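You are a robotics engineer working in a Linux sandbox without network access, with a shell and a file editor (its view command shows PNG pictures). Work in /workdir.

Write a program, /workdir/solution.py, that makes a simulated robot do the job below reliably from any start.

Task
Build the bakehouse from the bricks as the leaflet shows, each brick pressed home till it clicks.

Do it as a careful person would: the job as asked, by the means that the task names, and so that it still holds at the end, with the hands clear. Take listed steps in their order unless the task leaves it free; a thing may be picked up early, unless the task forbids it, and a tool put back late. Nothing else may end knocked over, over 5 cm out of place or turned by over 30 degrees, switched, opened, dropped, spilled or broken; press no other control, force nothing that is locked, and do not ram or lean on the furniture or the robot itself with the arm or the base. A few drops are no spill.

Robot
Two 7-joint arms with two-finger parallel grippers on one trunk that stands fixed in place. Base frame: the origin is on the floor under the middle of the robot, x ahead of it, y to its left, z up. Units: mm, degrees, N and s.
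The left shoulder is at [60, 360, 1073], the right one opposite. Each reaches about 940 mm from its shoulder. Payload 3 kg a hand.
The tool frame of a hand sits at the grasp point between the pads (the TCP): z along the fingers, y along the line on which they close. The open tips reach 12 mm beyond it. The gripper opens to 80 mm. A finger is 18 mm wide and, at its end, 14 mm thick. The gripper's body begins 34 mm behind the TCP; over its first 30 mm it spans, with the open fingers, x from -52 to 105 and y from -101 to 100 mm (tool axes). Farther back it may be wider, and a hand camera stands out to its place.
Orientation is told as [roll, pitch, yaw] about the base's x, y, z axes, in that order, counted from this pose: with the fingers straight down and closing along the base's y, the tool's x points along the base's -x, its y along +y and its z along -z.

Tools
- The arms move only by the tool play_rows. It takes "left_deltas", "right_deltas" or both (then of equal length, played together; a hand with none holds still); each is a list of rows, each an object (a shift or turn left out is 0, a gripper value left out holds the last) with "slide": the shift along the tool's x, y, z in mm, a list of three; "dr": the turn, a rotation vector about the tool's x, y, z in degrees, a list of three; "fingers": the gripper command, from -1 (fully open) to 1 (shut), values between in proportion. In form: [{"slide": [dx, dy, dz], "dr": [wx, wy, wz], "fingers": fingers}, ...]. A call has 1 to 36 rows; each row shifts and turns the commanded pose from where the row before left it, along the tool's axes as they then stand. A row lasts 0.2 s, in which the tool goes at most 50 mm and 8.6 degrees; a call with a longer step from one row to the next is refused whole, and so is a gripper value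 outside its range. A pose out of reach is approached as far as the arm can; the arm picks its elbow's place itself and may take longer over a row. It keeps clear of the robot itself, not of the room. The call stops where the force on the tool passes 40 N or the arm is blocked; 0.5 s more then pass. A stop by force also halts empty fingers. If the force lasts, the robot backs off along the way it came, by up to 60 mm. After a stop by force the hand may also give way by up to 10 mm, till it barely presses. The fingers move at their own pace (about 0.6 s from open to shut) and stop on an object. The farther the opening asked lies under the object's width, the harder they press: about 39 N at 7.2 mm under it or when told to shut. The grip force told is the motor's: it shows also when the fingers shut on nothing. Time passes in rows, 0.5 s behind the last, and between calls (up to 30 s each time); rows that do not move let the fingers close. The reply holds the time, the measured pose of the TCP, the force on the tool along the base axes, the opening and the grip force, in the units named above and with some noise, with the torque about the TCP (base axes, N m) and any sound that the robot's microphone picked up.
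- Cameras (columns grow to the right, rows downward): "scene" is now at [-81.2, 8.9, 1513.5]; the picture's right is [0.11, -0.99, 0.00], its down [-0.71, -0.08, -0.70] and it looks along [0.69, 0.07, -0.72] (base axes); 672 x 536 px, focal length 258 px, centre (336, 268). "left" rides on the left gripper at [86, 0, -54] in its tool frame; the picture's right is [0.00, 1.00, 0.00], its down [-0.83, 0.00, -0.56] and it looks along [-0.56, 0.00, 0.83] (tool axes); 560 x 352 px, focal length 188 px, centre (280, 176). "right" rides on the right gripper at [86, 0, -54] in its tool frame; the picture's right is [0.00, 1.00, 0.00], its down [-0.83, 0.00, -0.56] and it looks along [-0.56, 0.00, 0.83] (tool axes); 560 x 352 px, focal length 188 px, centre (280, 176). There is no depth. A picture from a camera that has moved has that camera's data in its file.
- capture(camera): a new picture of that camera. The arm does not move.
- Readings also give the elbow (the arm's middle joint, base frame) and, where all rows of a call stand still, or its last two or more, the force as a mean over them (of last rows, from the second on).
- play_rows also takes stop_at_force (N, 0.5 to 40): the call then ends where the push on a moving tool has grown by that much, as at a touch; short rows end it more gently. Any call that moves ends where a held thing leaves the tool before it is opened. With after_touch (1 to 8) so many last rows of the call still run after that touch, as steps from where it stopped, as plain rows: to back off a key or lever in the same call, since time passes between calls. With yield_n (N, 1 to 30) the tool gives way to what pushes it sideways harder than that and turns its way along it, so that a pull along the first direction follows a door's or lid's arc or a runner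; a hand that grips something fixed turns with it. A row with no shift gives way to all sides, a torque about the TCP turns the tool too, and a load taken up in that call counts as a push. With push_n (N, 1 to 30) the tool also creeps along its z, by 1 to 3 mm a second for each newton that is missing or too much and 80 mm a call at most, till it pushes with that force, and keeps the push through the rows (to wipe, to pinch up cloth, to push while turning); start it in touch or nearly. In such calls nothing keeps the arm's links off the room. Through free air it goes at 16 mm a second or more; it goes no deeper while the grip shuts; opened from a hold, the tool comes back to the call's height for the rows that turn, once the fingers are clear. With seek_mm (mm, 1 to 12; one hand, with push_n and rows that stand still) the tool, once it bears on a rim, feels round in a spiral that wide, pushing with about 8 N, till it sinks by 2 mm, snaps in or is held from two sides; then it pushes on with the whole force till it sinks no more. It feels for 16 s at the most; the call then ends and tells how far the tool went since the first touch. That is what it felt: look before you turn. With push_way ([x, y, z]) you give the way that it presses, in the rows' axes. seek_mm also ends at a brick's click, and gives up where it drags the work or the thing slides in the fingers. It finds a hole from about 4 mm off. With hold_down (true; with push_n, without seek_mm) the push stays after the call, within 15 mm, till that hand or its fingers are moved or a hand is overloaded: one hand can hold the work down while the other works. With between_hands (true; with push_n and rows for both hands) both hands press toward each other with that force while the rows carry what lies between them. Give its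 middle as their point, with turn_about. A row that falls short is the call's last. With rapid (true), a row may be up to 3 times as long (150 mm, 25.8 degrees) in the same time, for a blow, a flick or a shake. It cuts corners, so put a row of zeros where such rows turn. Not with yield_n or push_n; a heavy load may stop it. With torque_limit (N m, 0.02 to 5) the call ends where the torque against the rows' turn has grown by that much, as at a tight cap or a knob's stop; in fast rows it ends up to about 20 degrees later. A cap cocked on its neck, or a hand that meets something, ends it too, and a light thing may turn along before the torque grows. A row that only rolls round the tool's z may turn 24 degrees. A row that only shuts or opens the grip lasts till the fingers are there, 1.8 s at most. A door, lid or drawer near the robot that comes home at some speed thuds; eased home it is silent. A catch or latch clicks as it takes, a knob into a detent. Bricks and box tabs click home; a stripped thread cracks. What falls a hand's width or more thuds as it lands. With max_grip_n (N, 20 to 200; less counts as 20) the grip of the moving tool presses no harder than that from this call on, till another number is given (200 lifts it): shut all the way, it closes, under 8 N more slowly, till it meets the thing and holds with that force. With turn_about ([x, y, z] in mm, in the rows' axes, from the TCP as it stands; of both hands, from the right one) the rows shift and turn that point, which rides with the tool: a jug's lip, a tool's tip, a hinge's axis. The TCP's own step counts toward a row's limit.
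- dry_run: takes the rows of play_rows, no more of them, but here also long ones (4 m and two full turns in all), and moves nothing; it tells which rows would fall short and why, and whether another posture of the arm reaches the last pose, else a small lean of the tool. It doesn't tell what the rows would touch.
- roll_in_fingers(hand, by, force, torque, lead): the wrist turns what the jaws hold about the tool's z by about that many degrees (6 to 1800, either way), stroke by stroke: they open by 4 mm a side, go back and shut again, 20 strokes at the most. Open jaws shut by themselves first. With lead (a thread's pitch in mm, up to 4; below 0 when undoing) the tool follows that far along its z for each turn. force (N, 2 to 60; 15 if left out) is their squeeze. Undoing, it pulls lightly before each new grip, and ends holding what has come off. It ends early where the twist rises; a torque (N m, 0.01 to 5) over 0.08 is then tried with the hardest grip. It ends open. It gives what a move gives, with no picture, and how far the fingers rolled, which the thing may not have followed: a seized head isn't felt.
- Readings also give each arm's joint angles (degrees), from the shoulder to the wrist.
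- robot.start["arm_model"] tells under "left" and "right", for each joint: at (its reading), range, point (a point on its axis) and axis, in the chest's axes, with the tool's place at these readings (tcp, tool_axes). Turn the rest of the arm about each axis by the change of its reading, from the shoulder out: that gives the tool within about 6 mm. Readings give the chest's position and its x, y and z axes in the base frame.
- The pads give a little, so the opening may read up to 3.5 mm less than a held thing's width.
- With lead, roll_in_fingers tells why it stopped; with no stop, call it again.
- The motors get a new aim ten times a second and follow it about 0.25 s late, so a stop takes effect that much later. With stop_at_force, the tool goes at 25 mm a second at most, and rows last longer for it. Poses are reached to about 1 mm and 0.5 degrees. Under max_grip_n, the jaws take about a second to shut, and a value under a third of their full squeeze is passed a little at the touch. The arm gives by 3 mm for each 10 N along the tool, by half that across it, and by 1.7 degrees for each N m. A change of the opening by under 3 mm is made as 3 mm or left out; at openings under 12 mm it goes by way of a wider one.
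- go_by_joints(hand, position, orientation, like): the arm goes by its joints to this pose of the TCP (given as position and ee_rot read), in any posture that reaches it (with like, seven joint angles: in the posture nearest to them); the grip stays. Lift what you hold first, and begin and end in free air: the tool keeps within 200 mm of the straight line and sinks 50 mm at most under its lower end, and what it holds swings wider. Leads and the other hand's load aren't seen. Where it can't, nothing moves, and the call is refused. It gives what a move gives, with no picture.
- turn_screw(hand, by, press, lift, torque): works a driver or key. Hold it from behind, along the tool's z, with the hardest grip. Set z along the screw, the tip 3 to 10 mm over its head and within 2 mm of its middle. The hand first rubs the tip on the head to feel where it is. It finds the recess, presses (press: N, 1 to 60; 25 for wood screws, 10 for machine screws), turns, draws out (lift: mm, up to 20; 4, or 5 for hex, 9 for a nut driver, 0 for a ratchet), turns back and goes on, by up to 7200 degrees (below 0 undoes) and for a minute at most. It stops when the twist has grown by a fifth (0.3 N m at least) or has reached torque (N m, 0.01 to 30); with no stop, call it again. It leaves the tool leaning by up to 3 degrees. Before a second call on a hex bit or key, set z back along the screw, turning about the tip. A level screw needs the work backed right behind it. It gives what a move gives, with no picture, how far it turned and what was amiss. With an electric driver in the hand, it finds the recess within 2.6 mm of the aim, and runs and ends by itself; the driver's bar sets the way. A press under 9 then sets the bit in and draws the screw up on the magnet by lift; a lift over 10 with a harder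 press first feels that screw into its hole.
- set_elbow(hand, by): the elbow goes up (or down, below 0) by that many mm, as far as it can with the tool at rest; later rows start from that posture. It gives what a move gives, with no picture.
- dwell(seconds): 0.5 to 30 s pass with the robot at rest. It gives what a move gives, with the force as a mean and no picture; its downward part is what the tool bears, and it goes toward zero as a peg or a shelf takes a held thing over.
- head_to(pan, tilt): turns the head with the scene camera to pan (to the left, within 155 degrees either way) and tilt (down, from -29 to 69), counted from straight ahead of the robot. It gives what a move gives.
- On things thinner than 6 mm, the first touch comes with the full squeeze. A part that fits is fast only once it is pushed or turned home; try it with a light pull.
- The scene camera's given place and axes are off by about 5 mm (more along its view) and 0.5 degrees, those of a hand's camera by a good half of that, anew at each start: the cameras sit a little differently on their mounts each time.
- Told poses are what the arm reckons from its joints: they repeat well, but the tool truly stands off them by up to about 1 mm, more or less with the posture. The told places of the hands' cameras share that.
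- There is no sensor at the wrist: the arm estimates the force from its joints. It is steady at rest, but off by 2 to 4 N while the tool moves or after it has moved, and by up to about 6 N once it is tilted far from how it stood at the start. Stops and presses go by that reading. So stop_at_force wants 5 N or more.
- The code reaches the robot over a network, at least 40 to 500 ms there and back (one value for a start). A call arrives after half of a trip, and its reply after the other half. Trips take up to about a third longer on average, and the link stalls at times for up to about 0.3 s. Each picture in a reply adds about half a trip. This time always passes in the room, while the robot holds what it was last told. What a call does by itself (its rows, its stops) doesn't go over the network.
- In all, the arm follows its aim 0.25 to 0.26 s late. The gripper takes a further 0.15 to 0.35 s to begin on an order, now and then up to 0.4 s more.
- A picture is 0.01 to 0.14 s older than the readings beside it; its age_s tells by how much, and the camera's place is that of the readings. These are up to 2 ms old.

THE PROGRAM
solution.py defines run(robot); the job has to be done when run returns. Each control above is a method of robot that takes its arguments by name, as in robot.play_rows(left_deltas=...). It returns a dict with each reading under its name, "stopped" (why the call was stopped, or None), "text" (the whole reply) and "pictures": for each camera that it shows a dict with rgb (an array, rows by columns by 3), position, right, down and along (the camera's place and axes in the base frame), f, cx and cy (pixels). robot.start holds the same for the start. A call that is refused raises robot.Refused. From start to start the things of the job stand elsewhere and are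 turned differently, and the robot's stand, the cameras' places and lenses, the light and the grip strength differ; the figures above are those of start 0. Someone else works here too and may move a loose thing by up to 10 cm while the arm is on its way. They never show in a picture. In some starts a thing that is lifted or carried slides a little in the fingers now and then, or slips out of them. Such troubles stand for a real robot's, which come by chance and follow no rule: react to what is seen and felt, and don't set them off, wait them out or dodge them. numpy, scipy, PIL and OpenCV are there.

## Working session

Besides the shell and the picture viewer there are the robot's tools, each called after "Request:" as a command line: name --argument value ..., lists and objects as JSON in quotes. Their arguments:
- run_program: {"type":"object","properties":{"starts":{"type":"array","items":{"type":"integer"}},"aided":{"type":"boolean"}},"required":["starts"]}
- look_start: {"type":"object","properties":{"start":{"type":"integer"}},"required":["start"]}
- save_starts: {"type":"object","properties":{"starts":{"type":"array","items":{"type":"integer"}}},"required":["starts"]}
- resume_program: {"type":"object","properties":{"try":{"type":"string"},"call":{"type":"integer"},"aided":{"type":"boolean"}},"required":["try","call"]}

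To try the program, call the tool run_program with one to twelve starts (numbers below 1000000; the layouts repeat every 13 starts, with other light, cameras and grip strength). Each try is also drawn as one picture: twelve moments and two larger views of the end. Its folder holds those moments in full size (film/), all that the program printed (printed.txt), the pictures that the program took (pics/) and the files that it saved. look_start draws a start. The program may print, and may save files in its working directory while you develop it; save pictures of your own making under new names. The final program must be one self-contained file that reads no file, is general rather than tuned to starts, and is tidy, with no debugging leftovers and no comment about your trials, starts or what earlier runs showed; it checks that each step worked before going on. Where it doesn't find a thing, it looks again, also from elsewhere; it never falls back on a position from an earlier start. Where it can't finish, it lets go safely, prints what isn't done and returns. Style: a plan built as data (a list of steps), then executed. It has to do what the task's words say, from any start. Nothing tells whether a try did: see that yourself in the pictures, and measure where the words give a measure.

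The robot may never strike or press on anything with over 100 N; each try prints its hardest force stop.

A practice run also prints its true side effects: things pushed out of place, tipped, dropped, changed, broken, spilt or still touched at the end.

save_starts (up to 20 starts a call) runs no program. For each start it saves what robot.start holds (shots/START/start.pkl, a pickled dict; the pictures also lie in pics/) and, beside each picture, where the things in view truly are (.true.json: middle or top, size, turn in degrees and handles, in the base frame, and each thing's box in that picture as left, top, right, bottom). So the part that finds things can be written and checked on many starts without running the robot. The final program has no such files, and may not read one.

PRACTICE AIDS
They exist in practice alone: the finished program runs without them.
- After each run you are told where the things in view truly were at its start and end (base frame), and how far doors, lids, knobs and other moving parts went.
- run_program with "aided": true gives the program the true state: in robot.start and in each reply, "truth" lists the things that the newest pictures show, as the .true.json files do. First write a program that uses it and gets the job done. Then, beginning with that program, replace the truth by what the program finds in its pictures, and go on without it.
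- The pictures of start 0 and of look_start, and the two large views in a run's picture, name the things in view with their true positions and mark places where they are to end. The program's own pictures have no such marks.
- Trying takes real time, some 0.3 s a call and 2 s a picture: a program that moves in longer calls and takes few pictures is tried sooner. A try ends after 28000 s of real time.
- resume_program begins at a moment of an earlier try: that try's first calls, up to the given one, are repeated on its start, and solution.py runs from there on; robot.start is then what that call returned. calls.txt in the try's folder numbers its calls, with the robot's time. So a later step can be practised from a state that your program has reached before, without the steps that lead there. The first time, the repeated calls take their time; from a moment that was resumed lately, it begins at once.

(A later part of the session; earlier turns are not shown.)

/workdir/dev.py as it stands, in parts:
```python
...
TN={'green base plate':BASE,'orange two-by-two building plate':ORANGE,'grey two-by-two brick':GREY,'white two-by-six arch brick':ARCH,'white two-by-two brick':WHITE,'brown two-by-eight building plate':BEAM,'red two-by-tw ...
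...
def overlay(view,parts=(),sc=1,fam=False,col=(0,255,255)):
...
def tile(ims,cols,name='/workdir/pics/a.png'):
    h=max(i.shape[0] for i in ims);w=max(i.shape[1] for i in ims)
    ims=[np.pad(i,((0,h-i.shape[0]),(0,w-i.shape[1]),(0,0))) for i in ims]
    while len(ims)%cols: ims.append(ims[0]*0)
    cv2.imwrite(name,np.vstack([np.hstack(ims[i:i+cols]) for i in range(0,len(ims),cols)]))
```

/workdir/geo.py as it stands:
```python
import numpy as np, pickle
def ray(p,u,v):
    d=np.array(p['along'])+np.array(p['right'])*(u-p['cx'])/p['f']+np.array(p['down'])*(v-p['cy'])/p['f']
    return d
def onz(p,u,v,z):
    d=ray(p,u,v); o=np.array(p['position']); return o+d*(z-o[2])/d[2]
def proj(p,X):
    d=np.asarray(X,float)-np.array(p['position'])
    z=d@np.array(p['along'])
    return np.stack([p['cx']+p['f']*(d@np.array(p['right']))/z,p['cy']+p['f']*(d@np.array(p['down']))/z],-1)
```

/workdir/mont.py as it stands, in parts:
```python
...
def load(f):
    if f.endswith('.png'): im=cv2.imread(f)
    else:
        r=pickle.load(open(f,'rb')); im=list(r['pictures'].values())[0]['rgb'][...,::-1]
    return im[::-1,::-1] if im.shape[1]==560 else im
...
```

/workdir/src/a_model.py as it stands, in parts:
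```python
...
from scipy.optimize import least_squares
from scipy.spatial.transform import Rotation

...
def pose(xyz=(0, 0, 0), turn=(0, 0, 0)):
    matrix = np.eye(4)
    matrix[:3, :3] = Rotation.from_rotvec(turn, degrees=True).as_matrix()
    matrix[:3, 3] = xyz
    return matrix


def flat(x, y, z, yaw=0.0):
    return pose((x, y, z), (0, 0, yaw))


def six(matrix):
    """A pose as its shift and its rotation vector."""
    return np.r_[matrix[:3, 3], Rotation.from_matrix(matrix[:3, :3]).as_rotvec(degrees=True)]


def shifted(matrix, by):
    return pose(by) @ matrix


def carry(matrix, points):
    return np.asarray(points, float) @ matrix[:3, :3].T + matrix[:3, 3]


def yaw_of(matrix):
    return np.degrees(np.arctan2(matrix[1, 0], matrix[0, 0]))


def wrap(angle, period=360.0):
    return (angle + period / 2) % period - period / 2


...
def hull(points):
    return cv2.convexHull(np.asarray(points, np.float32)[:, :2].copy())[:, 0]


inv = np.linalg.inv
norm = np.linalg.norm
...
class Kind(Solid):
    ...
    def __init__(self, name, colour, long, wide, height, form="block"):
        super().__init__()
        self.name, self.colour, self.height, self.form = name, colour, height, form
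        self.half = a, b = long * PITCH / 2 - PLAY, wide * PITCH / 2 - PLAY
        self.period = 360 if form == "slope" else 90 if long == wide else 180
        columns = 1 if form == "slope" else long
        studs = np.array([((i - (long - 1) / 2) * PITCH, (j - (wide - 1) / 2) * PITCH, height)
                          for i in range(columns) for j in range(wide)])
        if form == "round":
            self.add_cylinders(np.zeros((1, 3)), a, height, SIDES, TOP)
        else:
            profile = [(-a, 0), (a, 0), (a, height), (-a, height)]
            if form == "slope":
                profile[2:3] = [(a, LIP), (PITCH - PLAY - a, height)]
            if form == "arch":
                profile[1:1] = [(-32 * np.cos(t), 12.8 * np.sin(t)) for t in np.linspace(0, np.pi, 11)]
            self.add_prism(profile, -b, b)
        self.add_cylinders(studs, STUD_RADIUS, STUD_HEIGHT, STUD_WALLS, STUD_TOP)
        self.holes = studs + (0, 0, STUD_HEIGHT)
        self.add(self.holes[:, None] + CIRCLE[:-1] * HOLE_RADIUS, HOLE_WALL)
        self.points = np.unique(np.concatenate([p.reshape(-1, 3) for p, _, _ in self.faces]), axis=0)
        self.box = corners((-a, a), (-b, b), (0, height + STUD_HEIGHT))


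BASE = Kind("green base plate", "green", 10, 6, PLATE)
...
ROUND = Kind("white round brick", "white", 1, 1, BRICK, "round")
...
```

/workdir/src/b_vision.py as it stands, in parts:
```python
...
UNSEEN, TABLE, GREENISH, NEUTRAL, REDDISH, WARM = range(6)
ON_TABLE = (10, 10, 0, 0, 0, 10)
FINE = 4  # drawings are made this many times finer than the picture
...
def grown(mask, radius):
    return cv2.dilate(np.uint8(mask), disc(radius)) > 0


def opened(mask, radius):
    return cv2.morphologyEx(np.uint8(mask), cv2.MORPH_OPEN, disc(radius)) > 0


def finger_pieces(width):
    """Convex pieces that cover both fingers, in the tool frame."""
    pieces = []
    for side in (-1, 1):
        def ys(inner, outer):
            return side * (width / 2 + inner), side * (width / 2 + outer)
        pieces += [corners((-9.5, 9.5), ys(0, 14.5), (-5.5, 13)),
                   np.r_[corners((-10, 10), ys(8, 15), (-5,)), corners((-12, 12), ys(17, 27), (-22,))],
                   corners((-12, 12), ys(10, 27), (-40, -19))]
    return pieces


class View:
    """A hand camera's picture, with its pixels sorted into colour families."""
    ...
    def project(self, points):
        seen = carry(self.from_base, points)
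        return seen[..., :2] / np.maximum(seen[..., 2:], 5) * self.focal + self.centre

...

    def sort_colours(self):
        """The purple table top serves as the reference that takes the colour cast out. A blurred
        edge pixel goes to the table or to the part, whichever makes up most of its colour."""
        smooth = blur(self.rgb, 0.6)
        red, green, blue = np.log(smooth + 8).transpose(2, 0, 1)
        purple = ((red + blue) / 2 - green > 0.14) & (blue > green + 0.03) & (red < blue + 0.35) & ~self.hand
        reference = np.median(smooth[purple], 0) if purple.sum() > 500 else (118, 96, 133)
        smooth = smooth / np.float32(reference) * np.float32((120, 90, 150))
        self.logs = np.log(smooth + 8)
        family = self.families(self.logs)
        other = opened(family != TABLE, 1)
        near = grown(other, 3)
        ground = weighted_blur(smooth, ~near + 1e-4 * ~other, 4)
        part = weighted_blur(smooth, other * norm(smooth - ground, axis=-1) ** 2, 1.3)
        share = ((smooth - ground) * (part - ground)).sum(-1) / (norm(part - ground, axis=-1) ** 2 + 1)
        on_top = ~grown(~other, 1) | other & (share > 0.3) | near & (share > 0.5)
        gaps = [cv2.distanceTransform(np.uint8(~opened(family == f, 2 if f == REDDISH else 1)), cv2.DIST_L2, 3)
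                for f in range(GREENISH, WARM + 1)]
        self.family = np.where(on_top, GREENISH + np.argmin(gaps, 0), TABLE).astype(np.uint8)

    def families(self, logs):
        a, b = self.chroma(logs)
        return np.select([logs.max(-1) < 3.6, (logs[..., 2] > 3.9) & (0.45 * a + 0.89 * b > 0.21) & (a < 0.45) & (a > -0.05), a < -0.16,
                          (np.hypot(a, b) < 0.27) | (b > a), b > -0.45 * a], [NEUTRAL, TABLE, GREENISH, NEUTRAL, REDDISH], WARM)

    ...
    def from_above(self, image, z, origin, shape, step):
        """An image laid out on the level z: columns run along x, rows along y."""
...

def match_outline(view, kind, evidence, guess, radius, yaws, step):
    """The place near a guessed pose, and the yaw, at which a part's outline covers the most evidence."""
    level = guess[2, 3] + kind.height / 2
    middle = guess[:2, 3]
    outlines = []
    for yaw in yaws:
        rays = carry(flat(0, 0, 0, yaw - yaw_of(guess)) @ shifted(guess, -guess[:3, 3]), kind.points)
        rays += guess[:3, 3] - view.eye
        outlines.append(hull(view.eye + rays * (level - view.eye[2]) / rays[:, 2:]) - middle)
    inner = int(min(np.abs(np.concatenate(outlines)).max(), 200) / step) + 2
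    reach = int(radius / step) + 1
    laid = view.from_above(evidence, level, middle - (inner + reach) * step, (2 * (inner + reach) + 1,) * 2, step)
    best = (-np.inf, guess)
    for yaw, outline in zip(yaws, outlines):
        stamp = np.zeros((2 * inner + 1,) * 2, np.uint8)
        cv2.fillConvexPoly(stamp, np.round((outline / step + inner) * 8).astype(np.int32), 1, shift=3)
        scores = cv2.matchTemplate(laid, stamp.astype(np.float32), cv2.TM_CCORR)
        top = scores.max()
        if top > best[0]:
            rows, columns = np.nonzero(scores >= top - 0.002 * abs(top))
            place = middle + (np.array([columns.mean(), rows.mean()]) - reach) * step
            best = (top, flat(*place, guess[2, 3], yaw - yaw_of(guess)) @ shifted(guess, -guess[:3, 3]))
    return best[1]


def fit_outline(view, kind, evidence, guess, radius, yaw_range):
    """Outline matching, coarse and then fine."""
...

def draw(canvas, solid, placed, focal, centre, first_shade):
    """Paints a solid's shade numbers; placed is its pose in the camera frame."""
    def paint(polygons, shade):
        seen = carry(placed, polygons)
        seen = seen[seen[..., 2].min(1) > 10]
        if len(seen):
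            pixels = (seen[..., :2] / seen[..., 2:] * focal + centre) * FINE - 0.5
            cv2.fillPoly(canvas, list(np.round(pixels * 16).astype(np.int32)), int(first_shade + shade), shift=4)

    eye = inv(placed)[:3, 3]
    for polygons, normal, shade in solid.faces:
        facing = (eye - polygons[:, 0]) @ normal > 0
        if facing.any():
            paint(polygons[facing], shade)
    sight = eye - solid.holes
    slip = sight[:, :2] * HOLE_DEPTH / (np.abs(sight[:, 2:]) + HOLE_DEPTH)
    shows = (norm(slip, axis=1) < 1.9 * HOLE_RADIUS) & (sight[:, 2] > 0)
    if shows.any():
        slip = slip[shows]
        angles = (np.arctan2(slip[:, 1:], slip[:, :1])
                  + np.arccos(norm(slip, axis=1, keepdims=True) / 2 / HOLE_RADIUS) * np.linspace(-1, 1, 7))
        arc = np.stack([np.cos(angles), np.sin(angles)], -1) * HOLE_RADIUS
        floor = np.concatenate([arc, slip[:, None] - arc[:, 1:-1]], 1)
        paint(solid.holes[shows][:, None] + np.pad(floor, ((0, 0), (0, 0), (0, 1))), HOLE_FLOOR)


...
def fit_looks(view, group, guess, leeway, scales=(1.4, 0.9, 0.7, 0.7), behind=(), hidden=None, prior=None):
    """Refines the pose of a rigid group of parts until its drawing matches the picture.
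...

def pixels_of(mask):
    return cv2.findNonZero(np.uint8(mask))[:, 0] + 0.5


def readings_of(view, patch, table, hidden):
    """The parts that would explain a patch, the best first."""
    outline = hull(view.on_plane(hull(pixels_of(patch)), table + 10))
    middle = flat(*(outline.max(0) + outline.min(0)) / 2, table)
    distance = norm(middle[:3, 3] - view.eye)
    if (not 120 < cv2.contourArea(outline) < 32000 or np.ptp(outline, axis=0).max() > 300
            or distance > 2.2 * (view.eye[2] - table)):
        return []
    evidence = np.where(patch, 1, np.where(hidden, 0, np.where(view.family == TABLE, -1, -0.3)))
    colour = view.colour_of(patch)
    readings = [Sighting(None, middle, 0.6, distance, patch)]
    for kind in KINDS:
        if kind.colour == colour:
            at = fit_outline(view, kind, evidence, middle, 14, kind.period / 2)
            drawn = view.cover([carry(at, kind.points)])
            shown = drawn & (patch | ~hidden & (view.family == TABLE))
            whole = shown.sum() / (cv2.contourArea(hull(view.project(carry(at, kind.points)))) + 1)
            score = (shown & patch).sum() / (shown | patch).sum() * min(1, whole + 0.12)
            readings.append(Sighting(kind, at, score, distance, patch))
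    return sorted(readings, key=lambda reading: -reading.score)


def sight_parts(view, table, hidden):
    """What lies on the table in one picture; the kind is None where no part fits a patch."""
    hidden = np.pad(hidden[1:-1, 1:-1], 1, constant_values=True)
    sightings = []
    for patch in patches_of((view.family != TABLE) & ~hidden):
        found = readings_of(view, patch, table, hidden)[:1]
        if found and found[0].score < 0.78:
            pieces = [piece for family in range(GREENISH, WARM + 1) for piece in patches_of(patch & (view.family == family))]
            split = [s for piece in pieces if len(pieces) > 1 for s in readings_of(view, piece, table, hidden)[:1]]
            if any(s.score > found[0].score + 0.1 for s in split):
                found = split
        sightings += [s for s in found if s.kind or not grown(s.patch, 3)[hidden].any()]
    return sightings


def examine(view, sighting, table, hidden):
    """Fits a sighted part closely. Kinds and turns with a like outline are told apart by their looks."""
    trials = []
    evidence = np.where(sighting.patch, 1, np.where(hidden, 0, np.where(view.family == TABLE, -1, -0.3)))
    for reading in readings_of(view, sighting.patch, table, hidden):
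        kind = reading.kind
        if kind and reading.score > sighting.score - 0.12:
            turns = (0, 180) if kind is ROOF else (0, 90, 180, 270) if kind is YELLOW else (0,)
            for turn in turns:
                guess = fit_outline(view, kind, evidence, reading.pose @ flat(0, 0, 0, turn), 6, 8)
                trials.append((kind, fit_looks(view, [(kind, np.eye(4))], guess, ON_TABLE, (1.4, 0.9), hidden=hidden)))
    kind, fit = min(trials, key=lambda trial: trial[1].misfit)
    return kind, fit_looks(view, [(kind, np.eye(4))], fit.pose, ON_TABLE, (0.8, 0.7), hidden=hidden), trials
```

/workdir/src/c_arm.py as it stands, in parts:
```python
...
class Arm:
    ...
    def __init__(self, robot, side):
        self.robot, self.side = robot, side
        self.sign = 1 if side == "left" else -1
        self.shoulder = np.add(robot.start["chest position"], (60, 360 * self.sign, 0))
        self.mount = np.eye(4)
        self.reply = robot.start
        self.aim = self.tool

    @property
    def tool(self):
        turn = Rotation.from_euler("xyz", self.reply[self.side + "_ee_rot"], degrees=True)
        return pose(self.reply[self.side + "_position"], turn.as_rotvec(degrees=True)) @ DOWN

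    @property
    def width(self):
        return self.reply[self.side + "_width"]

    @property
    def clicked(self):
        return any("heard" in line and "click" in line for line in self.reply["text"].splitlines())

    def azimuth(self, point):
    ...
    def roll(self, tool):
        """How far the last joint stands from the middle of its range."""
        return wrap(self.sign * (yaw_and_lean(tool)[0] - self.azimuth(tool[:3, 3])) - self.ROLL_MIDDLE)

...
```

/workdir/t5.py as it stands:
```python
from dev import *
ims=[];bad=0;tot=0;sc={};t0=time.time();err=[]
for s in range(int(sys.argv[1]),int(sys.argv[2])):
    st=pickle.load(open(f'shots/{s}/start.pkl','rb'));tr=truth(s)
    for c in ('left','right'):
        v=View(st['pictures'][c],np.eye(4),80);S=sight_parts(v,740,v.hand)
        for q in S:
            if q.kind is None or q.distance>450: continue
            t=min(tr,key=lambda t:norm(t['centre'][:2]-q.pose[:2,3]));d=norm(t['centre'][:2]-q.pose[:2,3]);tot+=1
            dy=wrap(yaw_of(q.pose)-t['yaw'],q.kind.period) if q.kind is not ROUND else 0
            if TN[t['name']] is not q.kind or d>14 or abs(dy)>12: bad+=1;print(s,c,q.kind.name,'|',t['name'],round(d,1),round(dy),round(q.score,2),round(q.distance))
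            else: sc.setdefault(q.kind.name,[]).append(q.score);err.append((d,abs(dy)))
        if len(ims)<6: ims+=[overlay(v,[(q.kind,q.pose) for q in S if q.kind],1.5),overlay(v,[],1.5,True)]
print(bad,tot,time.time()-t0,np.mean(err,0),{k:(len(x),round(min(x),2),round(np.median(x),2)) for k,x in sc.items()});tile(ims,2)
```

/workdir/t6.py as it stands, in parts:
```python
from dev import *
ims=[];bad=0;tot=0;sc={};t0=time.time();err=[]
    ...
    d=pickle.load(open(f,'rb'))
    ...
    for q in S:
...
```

```bash
cd /workdir && python - <<'E'
s=open('src/b_vision.py').read()
s=s.replace('''        self.family = np.where(on_top, GREENISH + np.argmin(gaps, 0), TABLE).astype(np.uint8)
''','''        self.family = np.where(on_top, GREENISH + np.argmin(gaps, 0), TABLE).astype(np.uint8)
        bare = opened(~on_top & ~self.hand, 5)
        self.over_table = np.zeros(bare.shape, np.uint8)
        if bare.any():
            cv2.fillConvexPoly(self.over_table, np.int32(hull(pixels_of(bare))), 1)
''')
s=s.replace('''    hidden = np.pad(hidden[1:-1, 1:-1], 1, constant_values=True)
    sightings = []''','''    sightings = []''')
s=s.replace('''    def sort_colours(self):''','''    @property
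    def blind(self):
        """The pixels that tell nothing about the table: the hand, the room and the picture's rim."""
        return self.hand | grown(np.pad(self.over_table[1:-1, 1:-1] == 0, 1, constant_values=True), 1)

    def sort_colours(self):''')
s=s.replace('''def pixels_of(mask):
    return cv2.findNonZero(np.uint8(mask))[:, 0] + 0.5


''','')
s=s.replace('''def finger_pieces(''','''def pixels_of(mask):
    return cv2.findNonZero(np.uint8(mask))[:, 0] + 0.5


def finger_pieces(''',1)
open('src/b_vision.py','w').write(s)
for f in ('t5.py','t6.py'):
    s=open(f).read().replace("v.hand)","v.blind)");open(f,'w').write(s)
E
python t6.py 'runs/011_*' s; python - <<'E'
from dev import *
ims=[]
for f in ['36/v016','36/v015','15/v006','15/v018','36/v011','36/v017']:
    d=pickle.load(open(f'runs/011_start{f}.pkl','rb'));v=View(d['pic'],np.eye(4),d['width'])
    ims+=[overlay(v,[],0.8),overlay(v,[],0.8,True)]
tile(ims,4)
E
```

```text
011_start15/v001.pkl green base plate | green base plate 27.5 0 0.61 435
011_start15/v001.pkl white brick | white two-by-six arch brick 34.9 4 0.83 486
011_start15/v007.pkl red slope | red two-by-three sloped brick 2.6 178 0.9 270
011_start15/v008.pkl white round brick | white two-by-two brick 12.1 0 0.73 287
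011_start3/v009.pkl grey brick | black two-by-two brick 4.0 3 0.92 297
011_start36/v010.pkl red brick | brown two-by-two brick 6.2 1 0.68 441
011_start36/v010.pkl red slope | red two-by-two brick 3.8 -94 0.82 274
011_start36/v011.pkl red brick | red two-by-three sloped brick 3.3 -2 0.92 351
011_start36/v011.pkl red brick | red two-by-three sloped brick 5.1 6 0.91 376
9 160 16.177047729492188 [3.84 1.18] {'brown brick': (10, 0.87, 0.91), 'orange plate': (11, 0.86, 0.94), 'white round brick': (9, 0.84, 0.87), 'long brown plate': (11, 0.86, 0.92), 'white brick': (21, 0.88, 0.92), 'yellow slope': (10, 0.87, 0.93), 'green base plate': (12, 0.96, 0.97), 'grey brick': (20, 0.84, 0.92), 'white arch': (11, 0.89, 0.91), 'black brick': (8, 0.84, 0.89), 'red brick': (10, 0.89, 0.95), 'red slope': (16, 0.89, 0.95)}
```

View /workdir/pics/a.png

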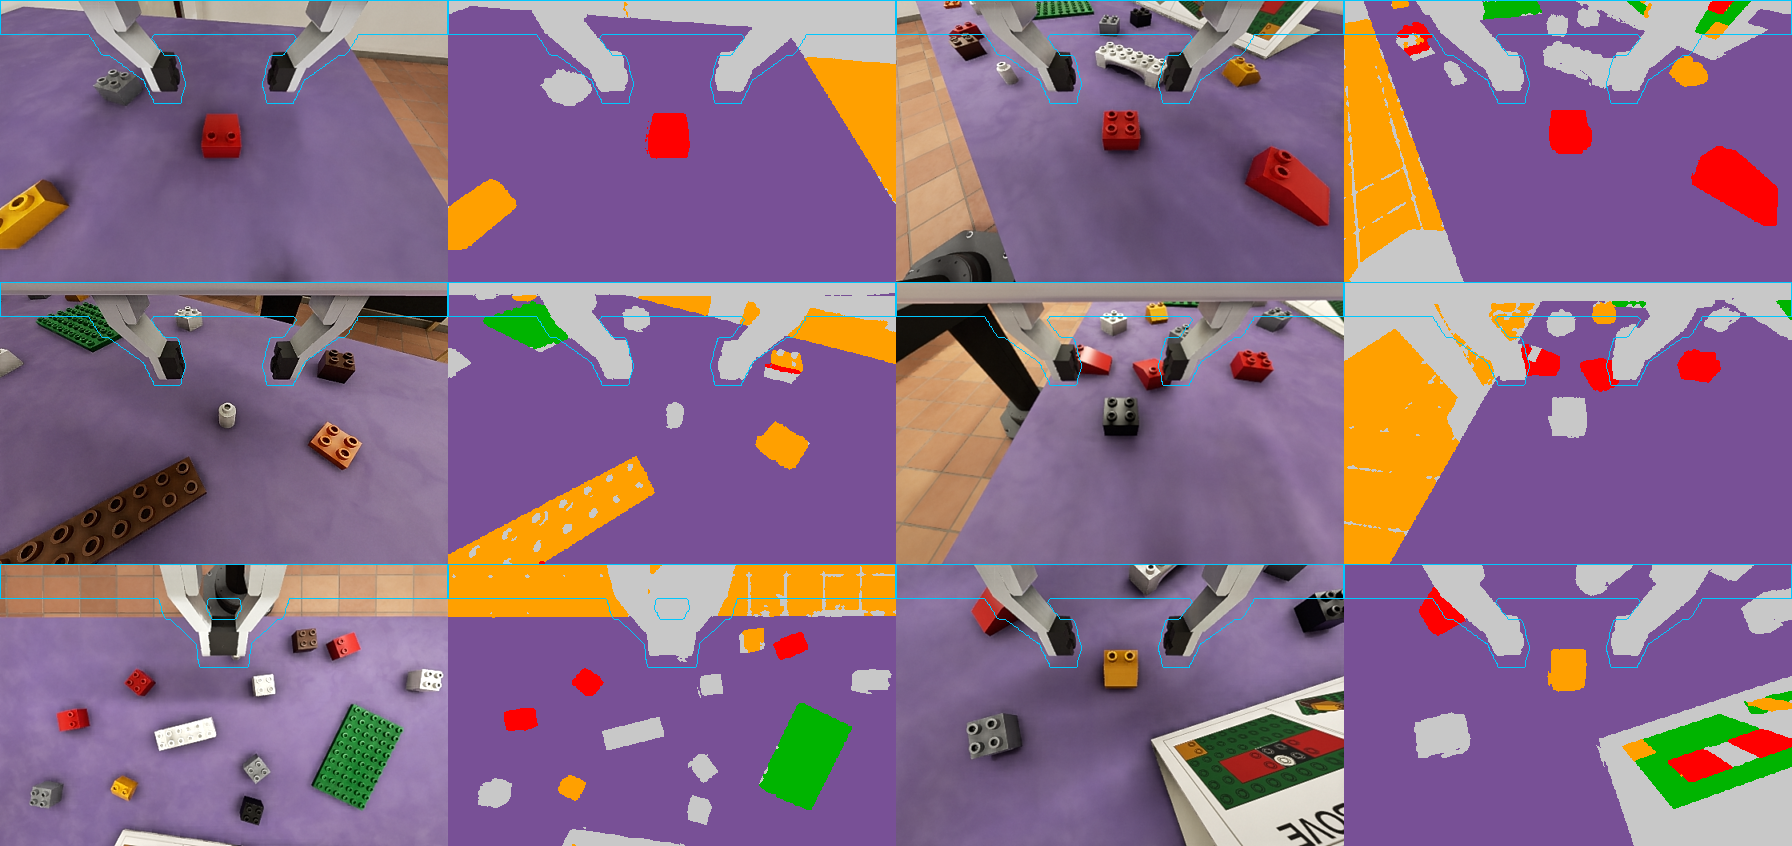

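```bash
cd /workdir && cat > t8.py <<'E'
from dev import *
t0=time.time();n=0
for f in sorted(glob.glob('runs/011_*/v*.pkl')):
    d=pickle.load(open(f,'rb'))
    tr=[t for t in d['truth'] if t['name'] in TN]
    v=View(d['pic'],np.eye(4),d['width']);S=sight_parts(v,740,v.blind)
    for q in S:
        if q.kind is None or q.distance>380 or q.score<0.75: continue
        t=min(tr,key=lambda t:norm(t['centre'][:2]-q.pose[:2,3]))
        if q.kind.colour not in('red','yellow') and t['name']!=d['tag']: continue
        kind,fit,trials=examine(v,q,740,v.blind);n+=1
        dy=wrap(yaw_of(fit.pose)-t['yaw'],kind.period) if kind is not ROUND else 0
        ok=kind is TN[t['name']] and abs(dy)<5
        if not ok or t['name']==d['tag']: print('OK ' if ok else 'BAD',f[14:],kind.name[:12],round(q.distance),(fit.pose[:2,3]-t['centre'][:2]).round(1),round(dy,1),round(fit.misfit,2),sorted(float(round(x.misfit,2)) for k,x in trials))
print(n,time.time()-t0)
E
python t8.py
```

```text
OK  15/v003.pkl orange plate 197 [ 2.6 -0.7] 0.4 0.31 [0.28999999165534973]
OK  15/v004.pkl white brick 151 [0.8 3.1] -0.8 0.33 [0.3400000035762787]
OK  15/v005.pkl brown brick 152 [ 0.3 -2. ] 0.5 0.33 [0.27000001072883606]
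BAD 15/v006.pkl red brick 251 [-0.5  3.4] -0.7 0.35 [0.27000001072883606, 0.5299999713897705, 0.8299999833106995]
OK  15/v006.pkl white round  152 [-1.1  3.1] 0 0.34 [0.33000001311302185]
OK  15/v010.pkl green base p 149 [ 0.5 -0.7] 0.5 0.73 [0.7300000190734863]
OK  15/v011.pkl grey brick 248 [4.5 0. ] 0.4 0.31 [0.2800000011920929]
OK  15/v011.pkl grey brick 170 [ 1.1 -0.6] 0.5 0.49 [0.550000011920929]
OK  15/v012.pkl grey brick 152 [-0.8 -1. ] 0.3 0.35 [0.4000000059604645]
OK  15/v013.pkl white arch 164 [1.  0.3] 0.5 0.45 [0.4300000071525574]
OK  15/v014.pkl white brick 152 [-0.5 -1.8] -0.4 0.32 [0.28999999165534973]
OK  15/v015.pkl red brick 151 [0.8 0.6] 0.2 0.36 [0.3700000047683716, 0.6600000262260437, 0.7799999713897705]
OK  15/v016.pkl red slope 149 [0.2 0.2] -0.2 0.63 [0.6499999761581421, 0.6700000166893005, 0.8999999761581421]
OK  15/v017.pkl red slope 206 [-1.8 -0.3] -2.6 0.43 [0.36000001430511475, 0.8100000023841858]
OK  15/v017.pkl red slope 149 [ 0.1 -1.2] -0.1 0.44 [0.38999998569488525, 0.46000000834465027, 0.699999988079071]
OK  15/v018.pkl black brick 151 [ 0.8 -0.8] -0.2 0.56 [0.5199999809265137]
OK  15/v019.pkl yellow slope 149 [-0.9 -1.3] 1.0 0.45 [0.38999998569488525, 0.6100000143051147, 0.6100000143051147, 0.6899999976158142]
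OK  3/v003.pkl green base p 186 [-1.4 -0.3] 0.0 0.83 [0.7900000214576721]
OK  3/v004.pkl orange plate 149 [-1.1  0.9] 0.4 0.42 [0.4300000071525574]
OK  3/v005.pkl white arch 153 [-0.8 -0.2] 0.6 0.62 [0.5299999713897705]
OK  3/v006.pkl white brick 153 [ 0.2 -0.1] -0.8 0.48 [0.4300000071525574]
OK  3/v007.pkl long brown p 148 [ 3.8 -0.4] -0.9 0.89 [0.8600000143051147]
OK  3/v008.pkl brown brick 152 [-0.7 -0.3] -0.1 0.62 [0.5799999833106995]
OK  3/v012.pkl green base p 163 [2.7 0.8] 0.1 0.88 [0.8700000047683716]
OK  3/v013.pkl grey brick 151 [-1.4  3. ] -0.1 0.6 [0.6000000238418579]
OK  3/v014.pkl grey brick 151 [ 1.2 -2.5] -0.9 0.49 [0.47999998927116394]
OK  3/v015.pkl white brick 150 [2.6 0.6] -0.0 0.49 [0.46000000834465027]
OK  3/v016.pkl red slope 163 [ 2.1 -0.7] 0.2 0.44 [0.41999998688697815, 0.7400000095367432]
OK  3/v016.pkl red slope 157 [-0.5 -0.3] 0.9 0.43 [0.36000001430511475, 0.7099999785423279]
OK  3/v017.pkl red slope 170 [2.7 0.3] 0.2 0.4 [0.36000001430511475, 0.6299999952316284]
OK  3/v018.pkl black brick 151 [ 0.5 -3.9] 1.8 0.62 [0.550000011920929]
OK  3/v019.pkl white round  150 [ 2.6 -1. ] 0 0.32 [0.28999999165534973]
OK  36/v003.pkl green base p 148 [-2.4  5.3] -0.0 0.86 [0.8500000238418579]
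OK  36/v004.pkl orange plate 147 [4.  1.6] -0.1 0.42 [0.36000001430511475]
OK  36/v005.pkl white brick 151 [-2.4  4.6] -0.3 0.41 [0.3400000035762787]
OK  36/v006.pkl long brown p 147 [-2.8  4.4] -0.4 0.67 [0.6299999952316284]
OK  36/v007.pkl red slope 151 [2.1 4.5] -0.6 0.53 [0.5199999809265137, 0.5400000214576721]
OK  36/v008.pkl brown brick 148 [ 3.7 -2.5] -0.6 0.44 [0.49000000953674316]
BAD 36/v011.pkl red brick 376 [-4.   3.8] 0.1 0.42 [0.3799999952316284, 0.4099999964237213, 0.6499999761581421]
OK  36/v012.pkl grey brick 167 [-3.9  0.1] 0.1 0.44 [0.46000000834465027]
OK  36/v013.pkl white arch 157 [-1.9  3.3] -0.2 0.75 [0.7200000286102295]
OK  36/v014.pkl white brick 155 [-1.3  4.1] -0.2 0.51 [0.47999998927116394]
BAD 36/v015.pkl red slope 156 [6.8 8.9] -179.5 0.65 [0.6100000143051147, 0.7099999785423279, 0.7699999809265137]
BAD 36/v016.pkl red brick 151 [-0.5  4.3] -0.2 0.51 [0.5, 0.5199999809265137, 0.6800000071525574]
OK  36/v017.pkl yellow slope 167 [-4.3  1.3] 0.1 0.39 [0.4000000059604645, 0.7300000190734863, 0.7699999809265137, 0.800000011920929]
OK  36/v018.pkl white round  155 [-0.5  3.7] 0 0.42 [0.4000000059604645]
93 80.5630464553833
```

```bash
cd /workdir && cat > t9.py <<'E'
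from dev import *
L=[]
for f in ['15/v010','3/v003','3/v012','36/v003','36/v002','15/v009','3/v002']:
    d=pickle.load(open(f'runs/011_start{f}.pkl','rb'));L.append((f,View(d['pic'],np.eye(4),d['width']),[t for t in d['truth'] if 'base' in t['name']][0]))
for i in (0,3,5,7):
    r=pickle.load(open(f'runs/007_start9/cal{i}.pkl','rb'));L.append((f'cal{i}',View(r['pictures']['right'],np.eye(4),80),dict(centre=[629,-289,745],yaw=-90)))
for f,v,t in L:
  for dz in (-8,0,8):
    t0=time.time()
    ev=np.where(v.blind,0,np.where(v.family==GREENISH,1,np.where(v.family==TABLE,-1,0)))
    g=fit_outline(v,BASE,ev,flat(t['centre'][0]+10,t['centre'][1]-5,740+dz,t['yaw']+3),30,10)
    a=fit_looks(v,[(BASE,np.eye(4))],g,(10,10,10,0,0,10),(4,3,2.2,1.6))
    a=fit_looks(v,[(BASE,np.eye(4))],a.pose,(10,10,10,1,1,10),(1.2,.8,.7))
    print(f,dz,six(a.pose),round(a.misfit,2),np.sqrt(np.diag(inv(a.information+1e-9*np.eye(6)))).round(3) if dz==0 else '',round(time.time()-t0,1))
E
python t9.py
```

```text
15/v010 -8 [ 752.27 -118.04  735.12    1.23    0.09   90.46] 0.92  1.1
15/v010 0 [ 749.46 -117.65  737.64   -0.02    0.05   90.47] 0.55 [0.03 0.03 0.04 0.06 0.04 0.02] 1.1
15/v010 8 [ 746.06 -118.88  741.89    0.22    1.41   93.13] 0.92  1.2
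3/v003 -8 [777.89  -2.76 734.51   0.22  -0.26  -6.84] 0.4  0.7
3/v003 0 [777.75  -2.76 734.6    0.17  -0.24  -6.87] 0.41 [0.07 0.03 0.06 0.05 0.04 0.03] 0.7
3/v003 8 [775.73  -2.56 735.87  -0.12  -0.15  -7.03] 0.72  0.8
3/v012 -8 [773.92  -0.8  734.44   0.18   0.26  -6.9 ] 0.4  1.0
3/v012 0 [773.91  -0.8  734.43   0.17   0.27  -6.9 ] 0.41 [0.02 0.02 0.05 0.05 0.04 0.02] 1.0
3/v012 8 [773.93  -0.8  734.48   0.2    0.25  -6.91] 0.41  1.0
36/v003 -8 [797.62 145.16 736.45   0.6   -0.21 -25.68] 0.35  1.2
36/v003 0 [797.59 145.16 736.5    0.53  -0.15 -25.69] 0.35 [0.02 0.01 0.03 0.03 0.02 0.01] 1.2
36/v003 8 [797.61 145.16 736.47   0.57  -0.19 -25.68] 0.35  1.3
36/v002 -8 [798.38 136.46 736.96   0.01  -0.08 -25.89] 0.49  0.7
36/v002 0 [798.31 136.46 737.1   -0.03  -0.06 -25.87] 0.49 [0.08 0.09 0.19 0.12 0.12 0.06] 0.8
36/v002 8 [798.11 136.32 737.6   -0.03   0.14 -25.83] 0.5  0.8
15/v009 -8 [ 748.62 -117.67  736.96   -0.16   -0.01   90.77] 0.56  0.6
15/v009 0 [ 748.68 -117.62  737.07   -0.3    -0.39   90.83] 0.57 [0.08 0.09 0.19 0.15 0.14 0.07] 0.6
15/v009 8 [ 748.58 -117.62  737.27   -0.11   -0.21   90.78] 0.58  0.6
3/v002 -8 [713.81   5.74 731.66  -0.63  -0.47  -6.09] 0.58  0.6
3/v002 0 [713.74   6.04 732.54   0.09  -0.1   -6.14] 0.57 [0.09 0.12 0.25 0.2  0.18 0.09] 0.7
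3/v002 8 [713.64   6.27 732.75  -0.43   0.02  -6.22] 0.59  0.7
cal0 -8 [ 626.44 -286.31  746.86    0.71    0.01  -90.01] 0.44  0.8
cal0 0 [ 626.41 -286.3   746.89    0.73    0.37  -89.95] 0.44 [0.03 0.04 0.08 0.09 0.07 0.03] 0.8
cal0 8 [ 626.39 -286.31  746.95    0.54    0.29  -89.99] 0.44  0.8
cal3 -8 [ 622.97 -291.02  738.2     1.49   -0.49  -89.95] 0.97  1.5
cal3 0 [ 631.65 -291.7   746.72   -0.17   -0.14  -89.98] 0.47 [0.01 0.02 0.02 0.03 0.03 0.01] 1.8
cal3 8 [ 631.69 -291.69  746.77   -0.22   -0.1   -90.  ] 0.44  1.9
cal5 -8 [ 630.67 -295.09  738.99   -0.04   -0.32  -91.75] 0.97  1.7
cal5 0 [ 631.38 -291.11  740.74   -2.51   -0.1   -90.93] 0.94 [0.09 0.09 0.12 0.17 0.14 0.07] 1.7
cal5 8 [ 632.32 -286.8   746.46   -0.19   -0.41  -89.65] 0.59  1.9
cal7 -8 [ 623.58 -303.95  733.07   -1.17    1.35  -89.83] 0.94  1.4
cal7 0 [ 626.92 -292.19  740.89    0.67   -1.53  -87.8 ] 0.96 [0.12 0.11 0.2  0.23 0.14 0.09] 1.7
cal7 8 [ 630.51 -285.38  746.7     0.47   -0.25  -89.8 ] 0.5  1.8
```

```bash
cd /workdir && python - <<'E'
s=open('src/b_vision.py').read()
a=s.index('def match_outline(');b=s.index('def draw(')
s=s[:a]+'''def match_outline(view, kind, patch, hidden, guess, radius, yaw_range):
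    """The place and yaw near a guessed pose at which a part's outline best covers a patch."""
    evidence = np.where(patch, 1, np.where(hidden, 0, np.where(view.family == TABLE, -1, -0.3)))
    level, middle = guess[2, 3] + kind.height / 2, guess[:2, 3]
    step = np.clip(norm(kind.half) / 25, 1, 2)
    count = 0 if kind.form == "round" else int(yaw_range / np.clip(250 / norm(kind.half), 3, 8)) + 1
    centred = shifted(guess, -guess[:3, 3])
    turns = [flat(0, 0, 0, yaw) @ centred for yaw in np.linspace(-yaw_range, yaw_range, 2 * count + 1) * bool(count)]
    outlines = []
    for turn in turns:
        rays = carry(turn, kind.shell) + guess[:3, 3] - view.eye
        outlines.append(hull(view.eye + rays * (level - view.eye[2]) / np.minimum(rays[:, 2:], -1)) - middle)
    inner = int(min(np.abs(np.concatenate(outlines)).max(), 200) / step) + 2
    reach = int(radius / step) + 1
    laid = view.from_above(evidence, level, middle - (inner + reach) * step, (2 * (inner + reach) + 1,) * 2, step)
    best = (-np.inf, guess)
    for turn, outline in zip(turns, outlines):
        stamp = np.zeros((2 * inner + 1,) * 2, np.uint8)
        cv2.fillConvexPoly(stamp, np.round((outline / step + inner) * 8).astype(np.int32), 1, shift=3)
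        scores = cv2.matchTemplate(laid, stamp.astype(np.float32), cv2.TM_CCORR)
        top = scores.max()
        if top > best[0]:
            rows, columns = np.nonzero(scores >= top - 0.002 * abs(top))
            place = middle + (np.array([columns.mean(), rows.mean()]) - reach) * step
            best = (top, shifted(turn, (*place, guess[2, 3])))
    return best[1]


def fit_rim(view, kind, patch, hidden, guess, leeway):
    """Refines a part's pose until its outline runs along the border between a patch and the table."""
    table = (view.family == TABLE) & ~hidden & ~patch
    rim = [pixels_of(border) + half
           for border, half in (((patch[:, 1:] & table[:, :-1]) | (patch[:, :-1] & table[:, 1:]), (0.5, 0)),
                                ((patch[1:] & table[:-1]) | (patch[:-1] & table[1:]), (0, 0.5))) if border.any()]
    if sum(map(len, rim)) < 20:
        return guess
    rim = np.concatenate(rim)
    rim = rim[::len(rim) // 250 + 1]
    spread = np.diag(leeway)[np.flatnonzero(leeway)]

    def placed(values):
        change = values @ spread
        return guess @ pose(change[:3], change[3:])

    def errors(values):
        pixels = view.project(carry(placed(values), kind.shell))
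        outline = pixels[cv2.convexHull(np.float32(pixels), returnPoints=False)[:, 0]]
        normals = (np.roll(outline, -1, 0) - outline)[:, ::-1] * (1, -1)
        normals /= norm(normals, axis=1, keepdims=True) + 1e-9
        outside = (rim @ normals.T - (outline * normals).sum(1)).max(1)
        return np.r_[np.arcsinh(outside), 2 * values]

    return placed(least_squares(errors, np.zeros(len(spread)), loss="soft_l1", x_scale=0.1, max_nfev=20, ftol=1e-4).x)


'''+s[b:]
s=s.replace('''    evidence = np.where(patch, 1, np.where(hidden, 0, np.where(view.family == TABLE, -1, -0.3)))
    colour = view''','''    colour = view''')
s=s.replace('''            at = fit_outline(view, kind, evidence, middle, 14, kind.period / 2)
''','''            at = match_outline(view, kind, patch, hidden, middle, 14, kind.period / 2)
            at = fit_rim(view, kind, patch, hidden, at, ON_TABLE)
''')
s=s.replace("carry(at, kind.points)","carry(at, kind.shell)")
s=s.replace('''    evidence = np.where(sighting.patch, 1, np.where(hidden, 0, np.where(view.family == TABLE, -1, -0.3)))
''','')
s=s.replace('''                guess = fit_outline(view, kind, evidence, reading.pose @ flat(0, 0, 0, turn), 6, 8)
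''','''                guess = match_outline(view, kind, sighting.patch, hidden, reading.pose @ flat(0, 0, 0, turn), 12, 20)
                guess = fit_rim(view, kind, sighting.patch, hidden, guess, ON_TABLE)
''')
s=s.replace("ON_TABLE = (10, 10, 0, 0, 0, 10)","ON_TABLE = (10, 10, 1, 0, 0, 10)")
open('src/b_vision.py','w').write(s)
s=open('src/a_model.py').read()
s=s.replace('''        self.points = np.unique(np.concatenate([p.reshape(-1, 3) for p, _, _ in self.faces]), axis=0)
''','''        points = np.concatenate([polygons.reshape(-1, 3) for polygons, _, _ in self.faces])
        self.shell = points[ConvexHull(points).vertices]
''').replace("from scipy.spatial.transform","from scipy.spatial import ConvexHull\nfrom scipy.spatial.transform")
open('src/a_model.py','w').write(s)
s=open('t9.py').read()
s=s.replace("g=fit_outline(v,BASE,ev,flat(t['centre'][0]+10,t['centre'][1]-5,740+dz,t['yaw']+3),30,10)","P=(v.family==GREENISH)&~v.blind;g=match_outline(v,BASE,P,v.blind,flat(t['centre'][0]+10,t['centre'][1]-5,740+dz,t['yaw']+3),30,10);g=fit_rim(v,BASE,P,v.blind,g,(20,20,10,0,0,10))").replace("(4,3,2.2,1.6)","(2,1.4)").replace("print(f,dz,","print(f,dz,six(g)[[0,1,2,5]],")
open('t9.py','w').write(s)
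E
python t9.py | awk 'NR%3!=2' | cut -c1-130
```

```text
15/v010 -8 [ 749.59 -119.69  740.36   90.82] [ 749.39 -117.62  737.62    0.13    0.19   90.55] 0.48  0.6
15/v010 8 [ 749.58 -119.68  740.43   90.83] [ 749.39 -117.63  737.63    0.13    0.2    90.55] 0.48  0.7
3/v003 -8 [775.    -2.31 737.68  -6.5 ] [777.81  -2.77 734.58   0.19  -0.23  -6.86] 0.4  0.4
3/v003 8 [774.96  -2.31 737.75  -6.51] [777.85  -2.77 734.55   0.19  -0.25  -6.86] 0.4  0.3
3/v012 -8 [775.72  -1.33 738.22  -6.96] [773.91  -0.8  734.44   0.16   0.28  -6.9 ] 0.41  0.4
3/v012 8 [775.72  -1.33 738.25  -6.97] [773.91  -0.81 734.44   0.15   0.28  -6.9 ] 0.41  0.5
36/v003 -8 [796.54 145.49 739.47 -25.67] [797.6  145.15 736.49   0.5   -0.15 -25.7 ] 0.35  0.7
36/v003 8 [796.55 145.49 739.49 -25.66] [797.62 145.16 736.47   0.59  -0.19 -25.68] 0.35  0.7
36/v002 -8 [796.36 135.68 743.9  -25.95] [798.37 136.47 736.97  -0.05  -0.13 -25.91] 0.49  0.3
36/v002 8 [796.31 135.62 744.04 -25.95] [798.32 136.41 737.15  -0.18   0.04 -25.88] 0.49  0.4
15/v009 -8 [ 746.23 -118.99  749.71   90.53] [ 748.12 -117.62  738.25   -0.08    0.37   90.6 ] 0.6  0.4
15/v009 8 [ 746.2  -119.01  749.82   90.53] [ 748.2  -117.68  738.01    0.1     0.19   90.68] 0.59  0.3
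3/v002 -8 [712.98  11.27 746.14  -6.86] [713.5    6.83 734.06   0.05  -0.01  -6.22] 0.62  0.3
3/v002 8 [712.99  11.29 746.3   -6.85] [713.45   6.89 734.16   0.07  -0.    -6.19] 0.61  0.3
cal0 -8 [ 624.12 -285.94  752.07  -89.07] [ 626.41 -286.3   746.86    0.62    0.35  -89.96] 0.44  0.5
cal0 8 [ 624.12 -285.94  752.07  -89.08] [ 626.42 -286.31  746.81    0.5     0.27  -90.  ] 0.44  0.5
cal3 -8 [ 633.66 -292.01  749.89  -90.14] [ 631.69 -291.69  746.78   -0.21   -0.11  -90.  ] 0.44  1.2
cal3 8 [ 633.67 -292.01  749.9   -90.14] [ 631.69 -291.69  746.77   -0.21   -0.11  -90.  ] 0.44  1.3
cal5 -8 [ 634.26 -286.42  748.81  -89.35] [ 632.33 -286.8   746.46   -0.22   -0.4   -89.64] 0.59  1.3
cal5 8 [ 634.26 -286.41  748.81  -89.35] [ 632.34 -286.81  746.45   -0.22   -0.44  -89.62] 0.59  1.2
cal7 -8 [ 631.52 -285.12  749.36  -89.79] [ 630.51 -285.38  746.7     0.47   -0.26  -89.8 ] 0.5  1.2
cal7 8 [ 631.52 -285.12  749.36  -89.79] [ 630.52 -285.37  746.71    0.49   -0.27  -89.8 ] 0.5  1.4
```

```bash
cd /workdir && sed -i 's/return np.r_\[np.arcsinh(outside), 2 \* values\]/return np.r_[np.arcsinh(outside - 0.7), 2 * values]/' src/b_vision.py && python - <<'E'
from dev import *
ims=[]
for n in ('held1','near1','in1','held3','near3','in3'):
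    r=pickle.load(open(f'runs/006_start9/{n}.pkl','rb'));p=list(r['pictures'].values())[0]
    v=View(p,pose((0,0,-6.5)),31)
    ims.append(overlay(v,[],3)[0:600,540:1140])
tile(ims,3)
print([t for t in json.load(open('shots/2/pics/000_scene.true.json'))['things'] if t['name'] not in TN])
E
```

```text
[]
```

View /workdir/pics/a.png

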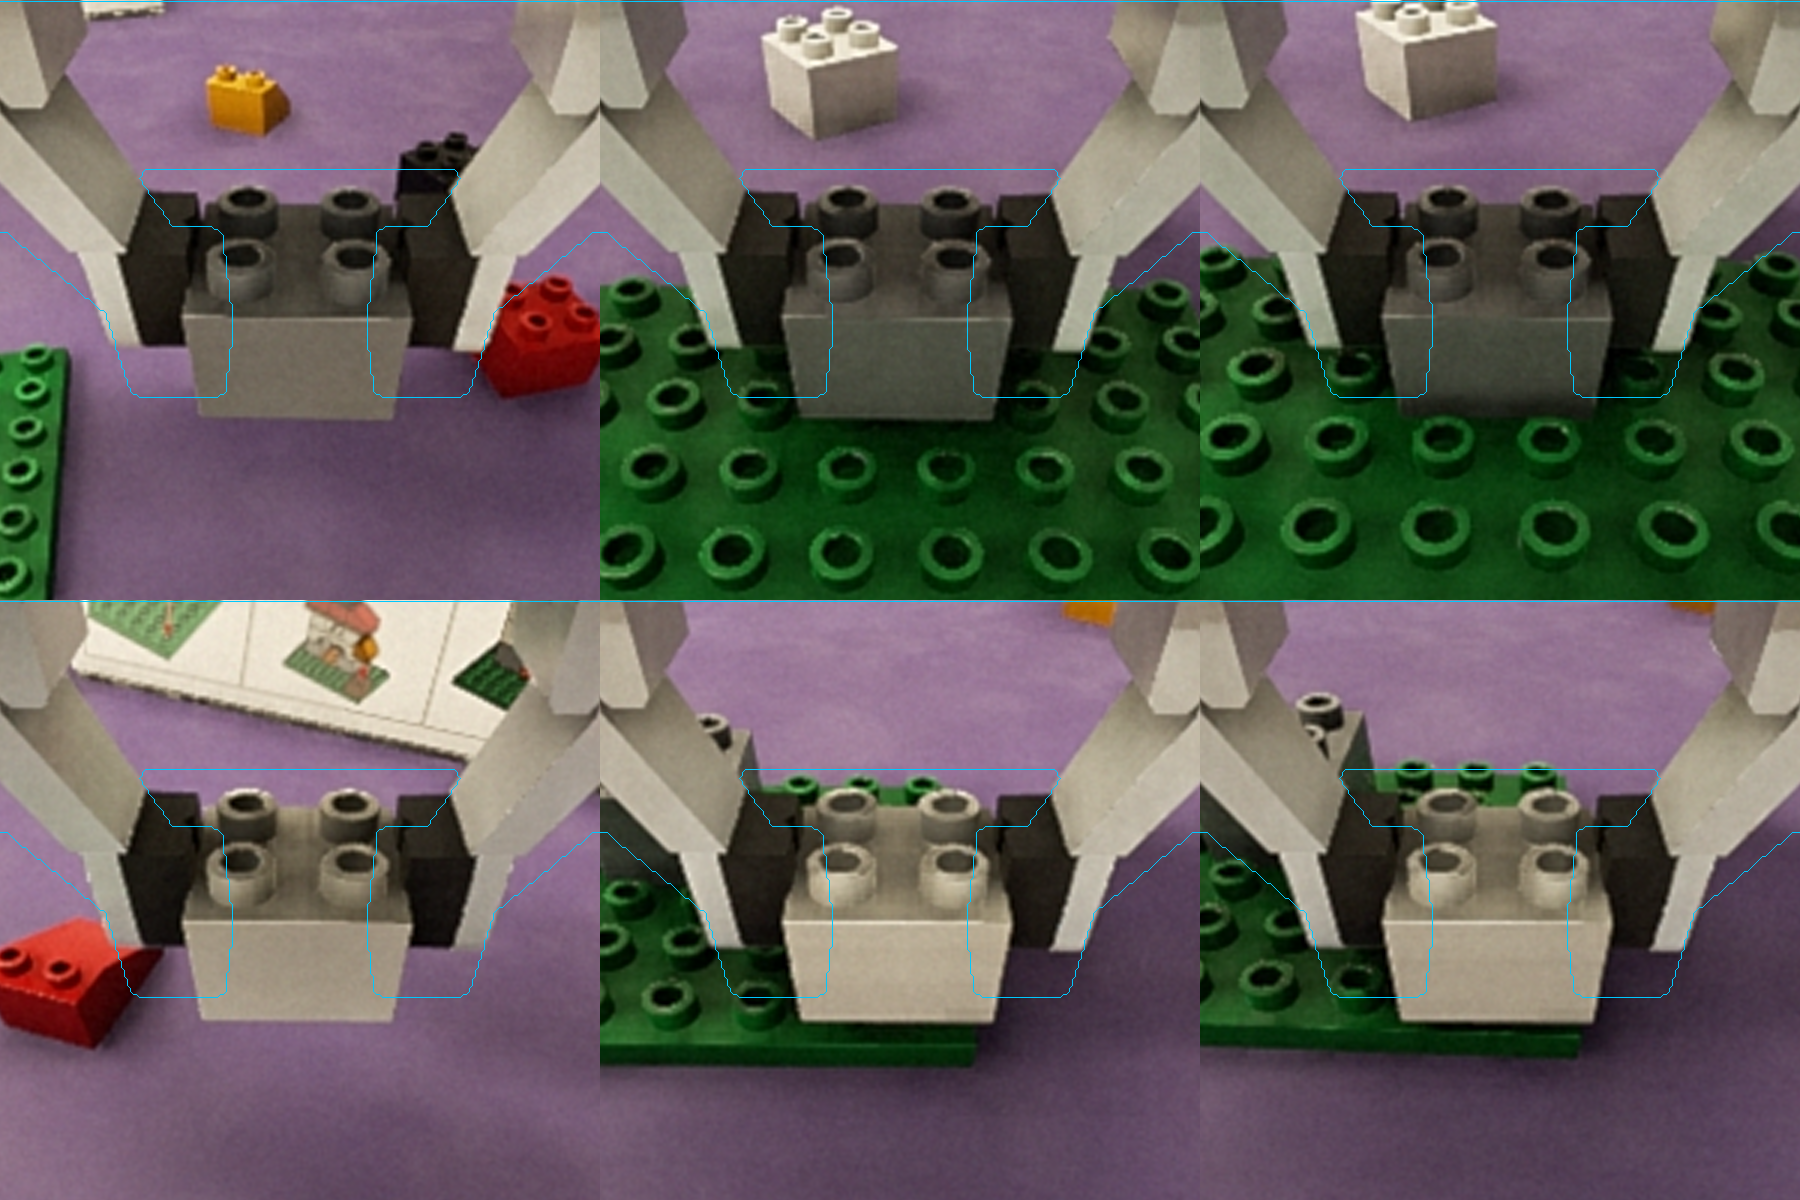

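```bash
cd /workdir && python - <<'E'
from dev import *
from scipy.optimize import least_squares
# triangulate the leaflet's lean from its side edge, seen from two start pictures per start
for s in (0,1,2,3,4,7):
    st=pickle.load(open(f'shots/{s}/start.pkl','rb'))
    p=st['pictures']['scene'];print(s,p['position'],end=' ')
    rgb=p['rgb'].astype(float)
    m=(rgb.min(-1)>190)
print()
E
cat rectleaf.py | head -30; grep -o '"[^"]*leaf[^}]*' -r runs/004_start8/printed.txt shots/0/pics/*.json | head -3
```

```text
0 [ -81.2    8.9 1513.5] 1 [ -77.8    2.5 1519. ] 2 [ -79.6  -12.  1515.7] 3 [ -78.7   -4.  1517.5] 4 [ -74.6    5.6 1526.3] 7 [ -79.7   12.4 1516.9] 
import pickle,cv2,sys,numpy as np
from geo import *
def L(n,c='right'): return pickle.load(open(f'runs/005_start8/{n}.pkl','rb'))['pictures'][c]
ims=[L(f'leaf_{k}')['rgb'][::-1,::-1,::-1] for k in (0,2)]
cv2.imwrite('pics/a.png',np.vstack([cv2.resize(im[90:352,40:520],None,fx=3,fy=3,interpolation=cv2.INTER_CUBIC) for im in ims]))
ims=[L(f'g{k}')['rgb'][::-1,::-1,::-1] for k in range(4)]+[L(f'g{k}l','left')['rgb'][::-1,::-1,::-1] for k in (2,3)]
cv2.imwrite('pics/b.png',cv2.resize(np.vstack([np.hstack(ims[i:i+2]) for i in (0,2,4)]),None,fx=1.5,fy=1.5,interpolation=cv2.INTER_CUBIC))
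```

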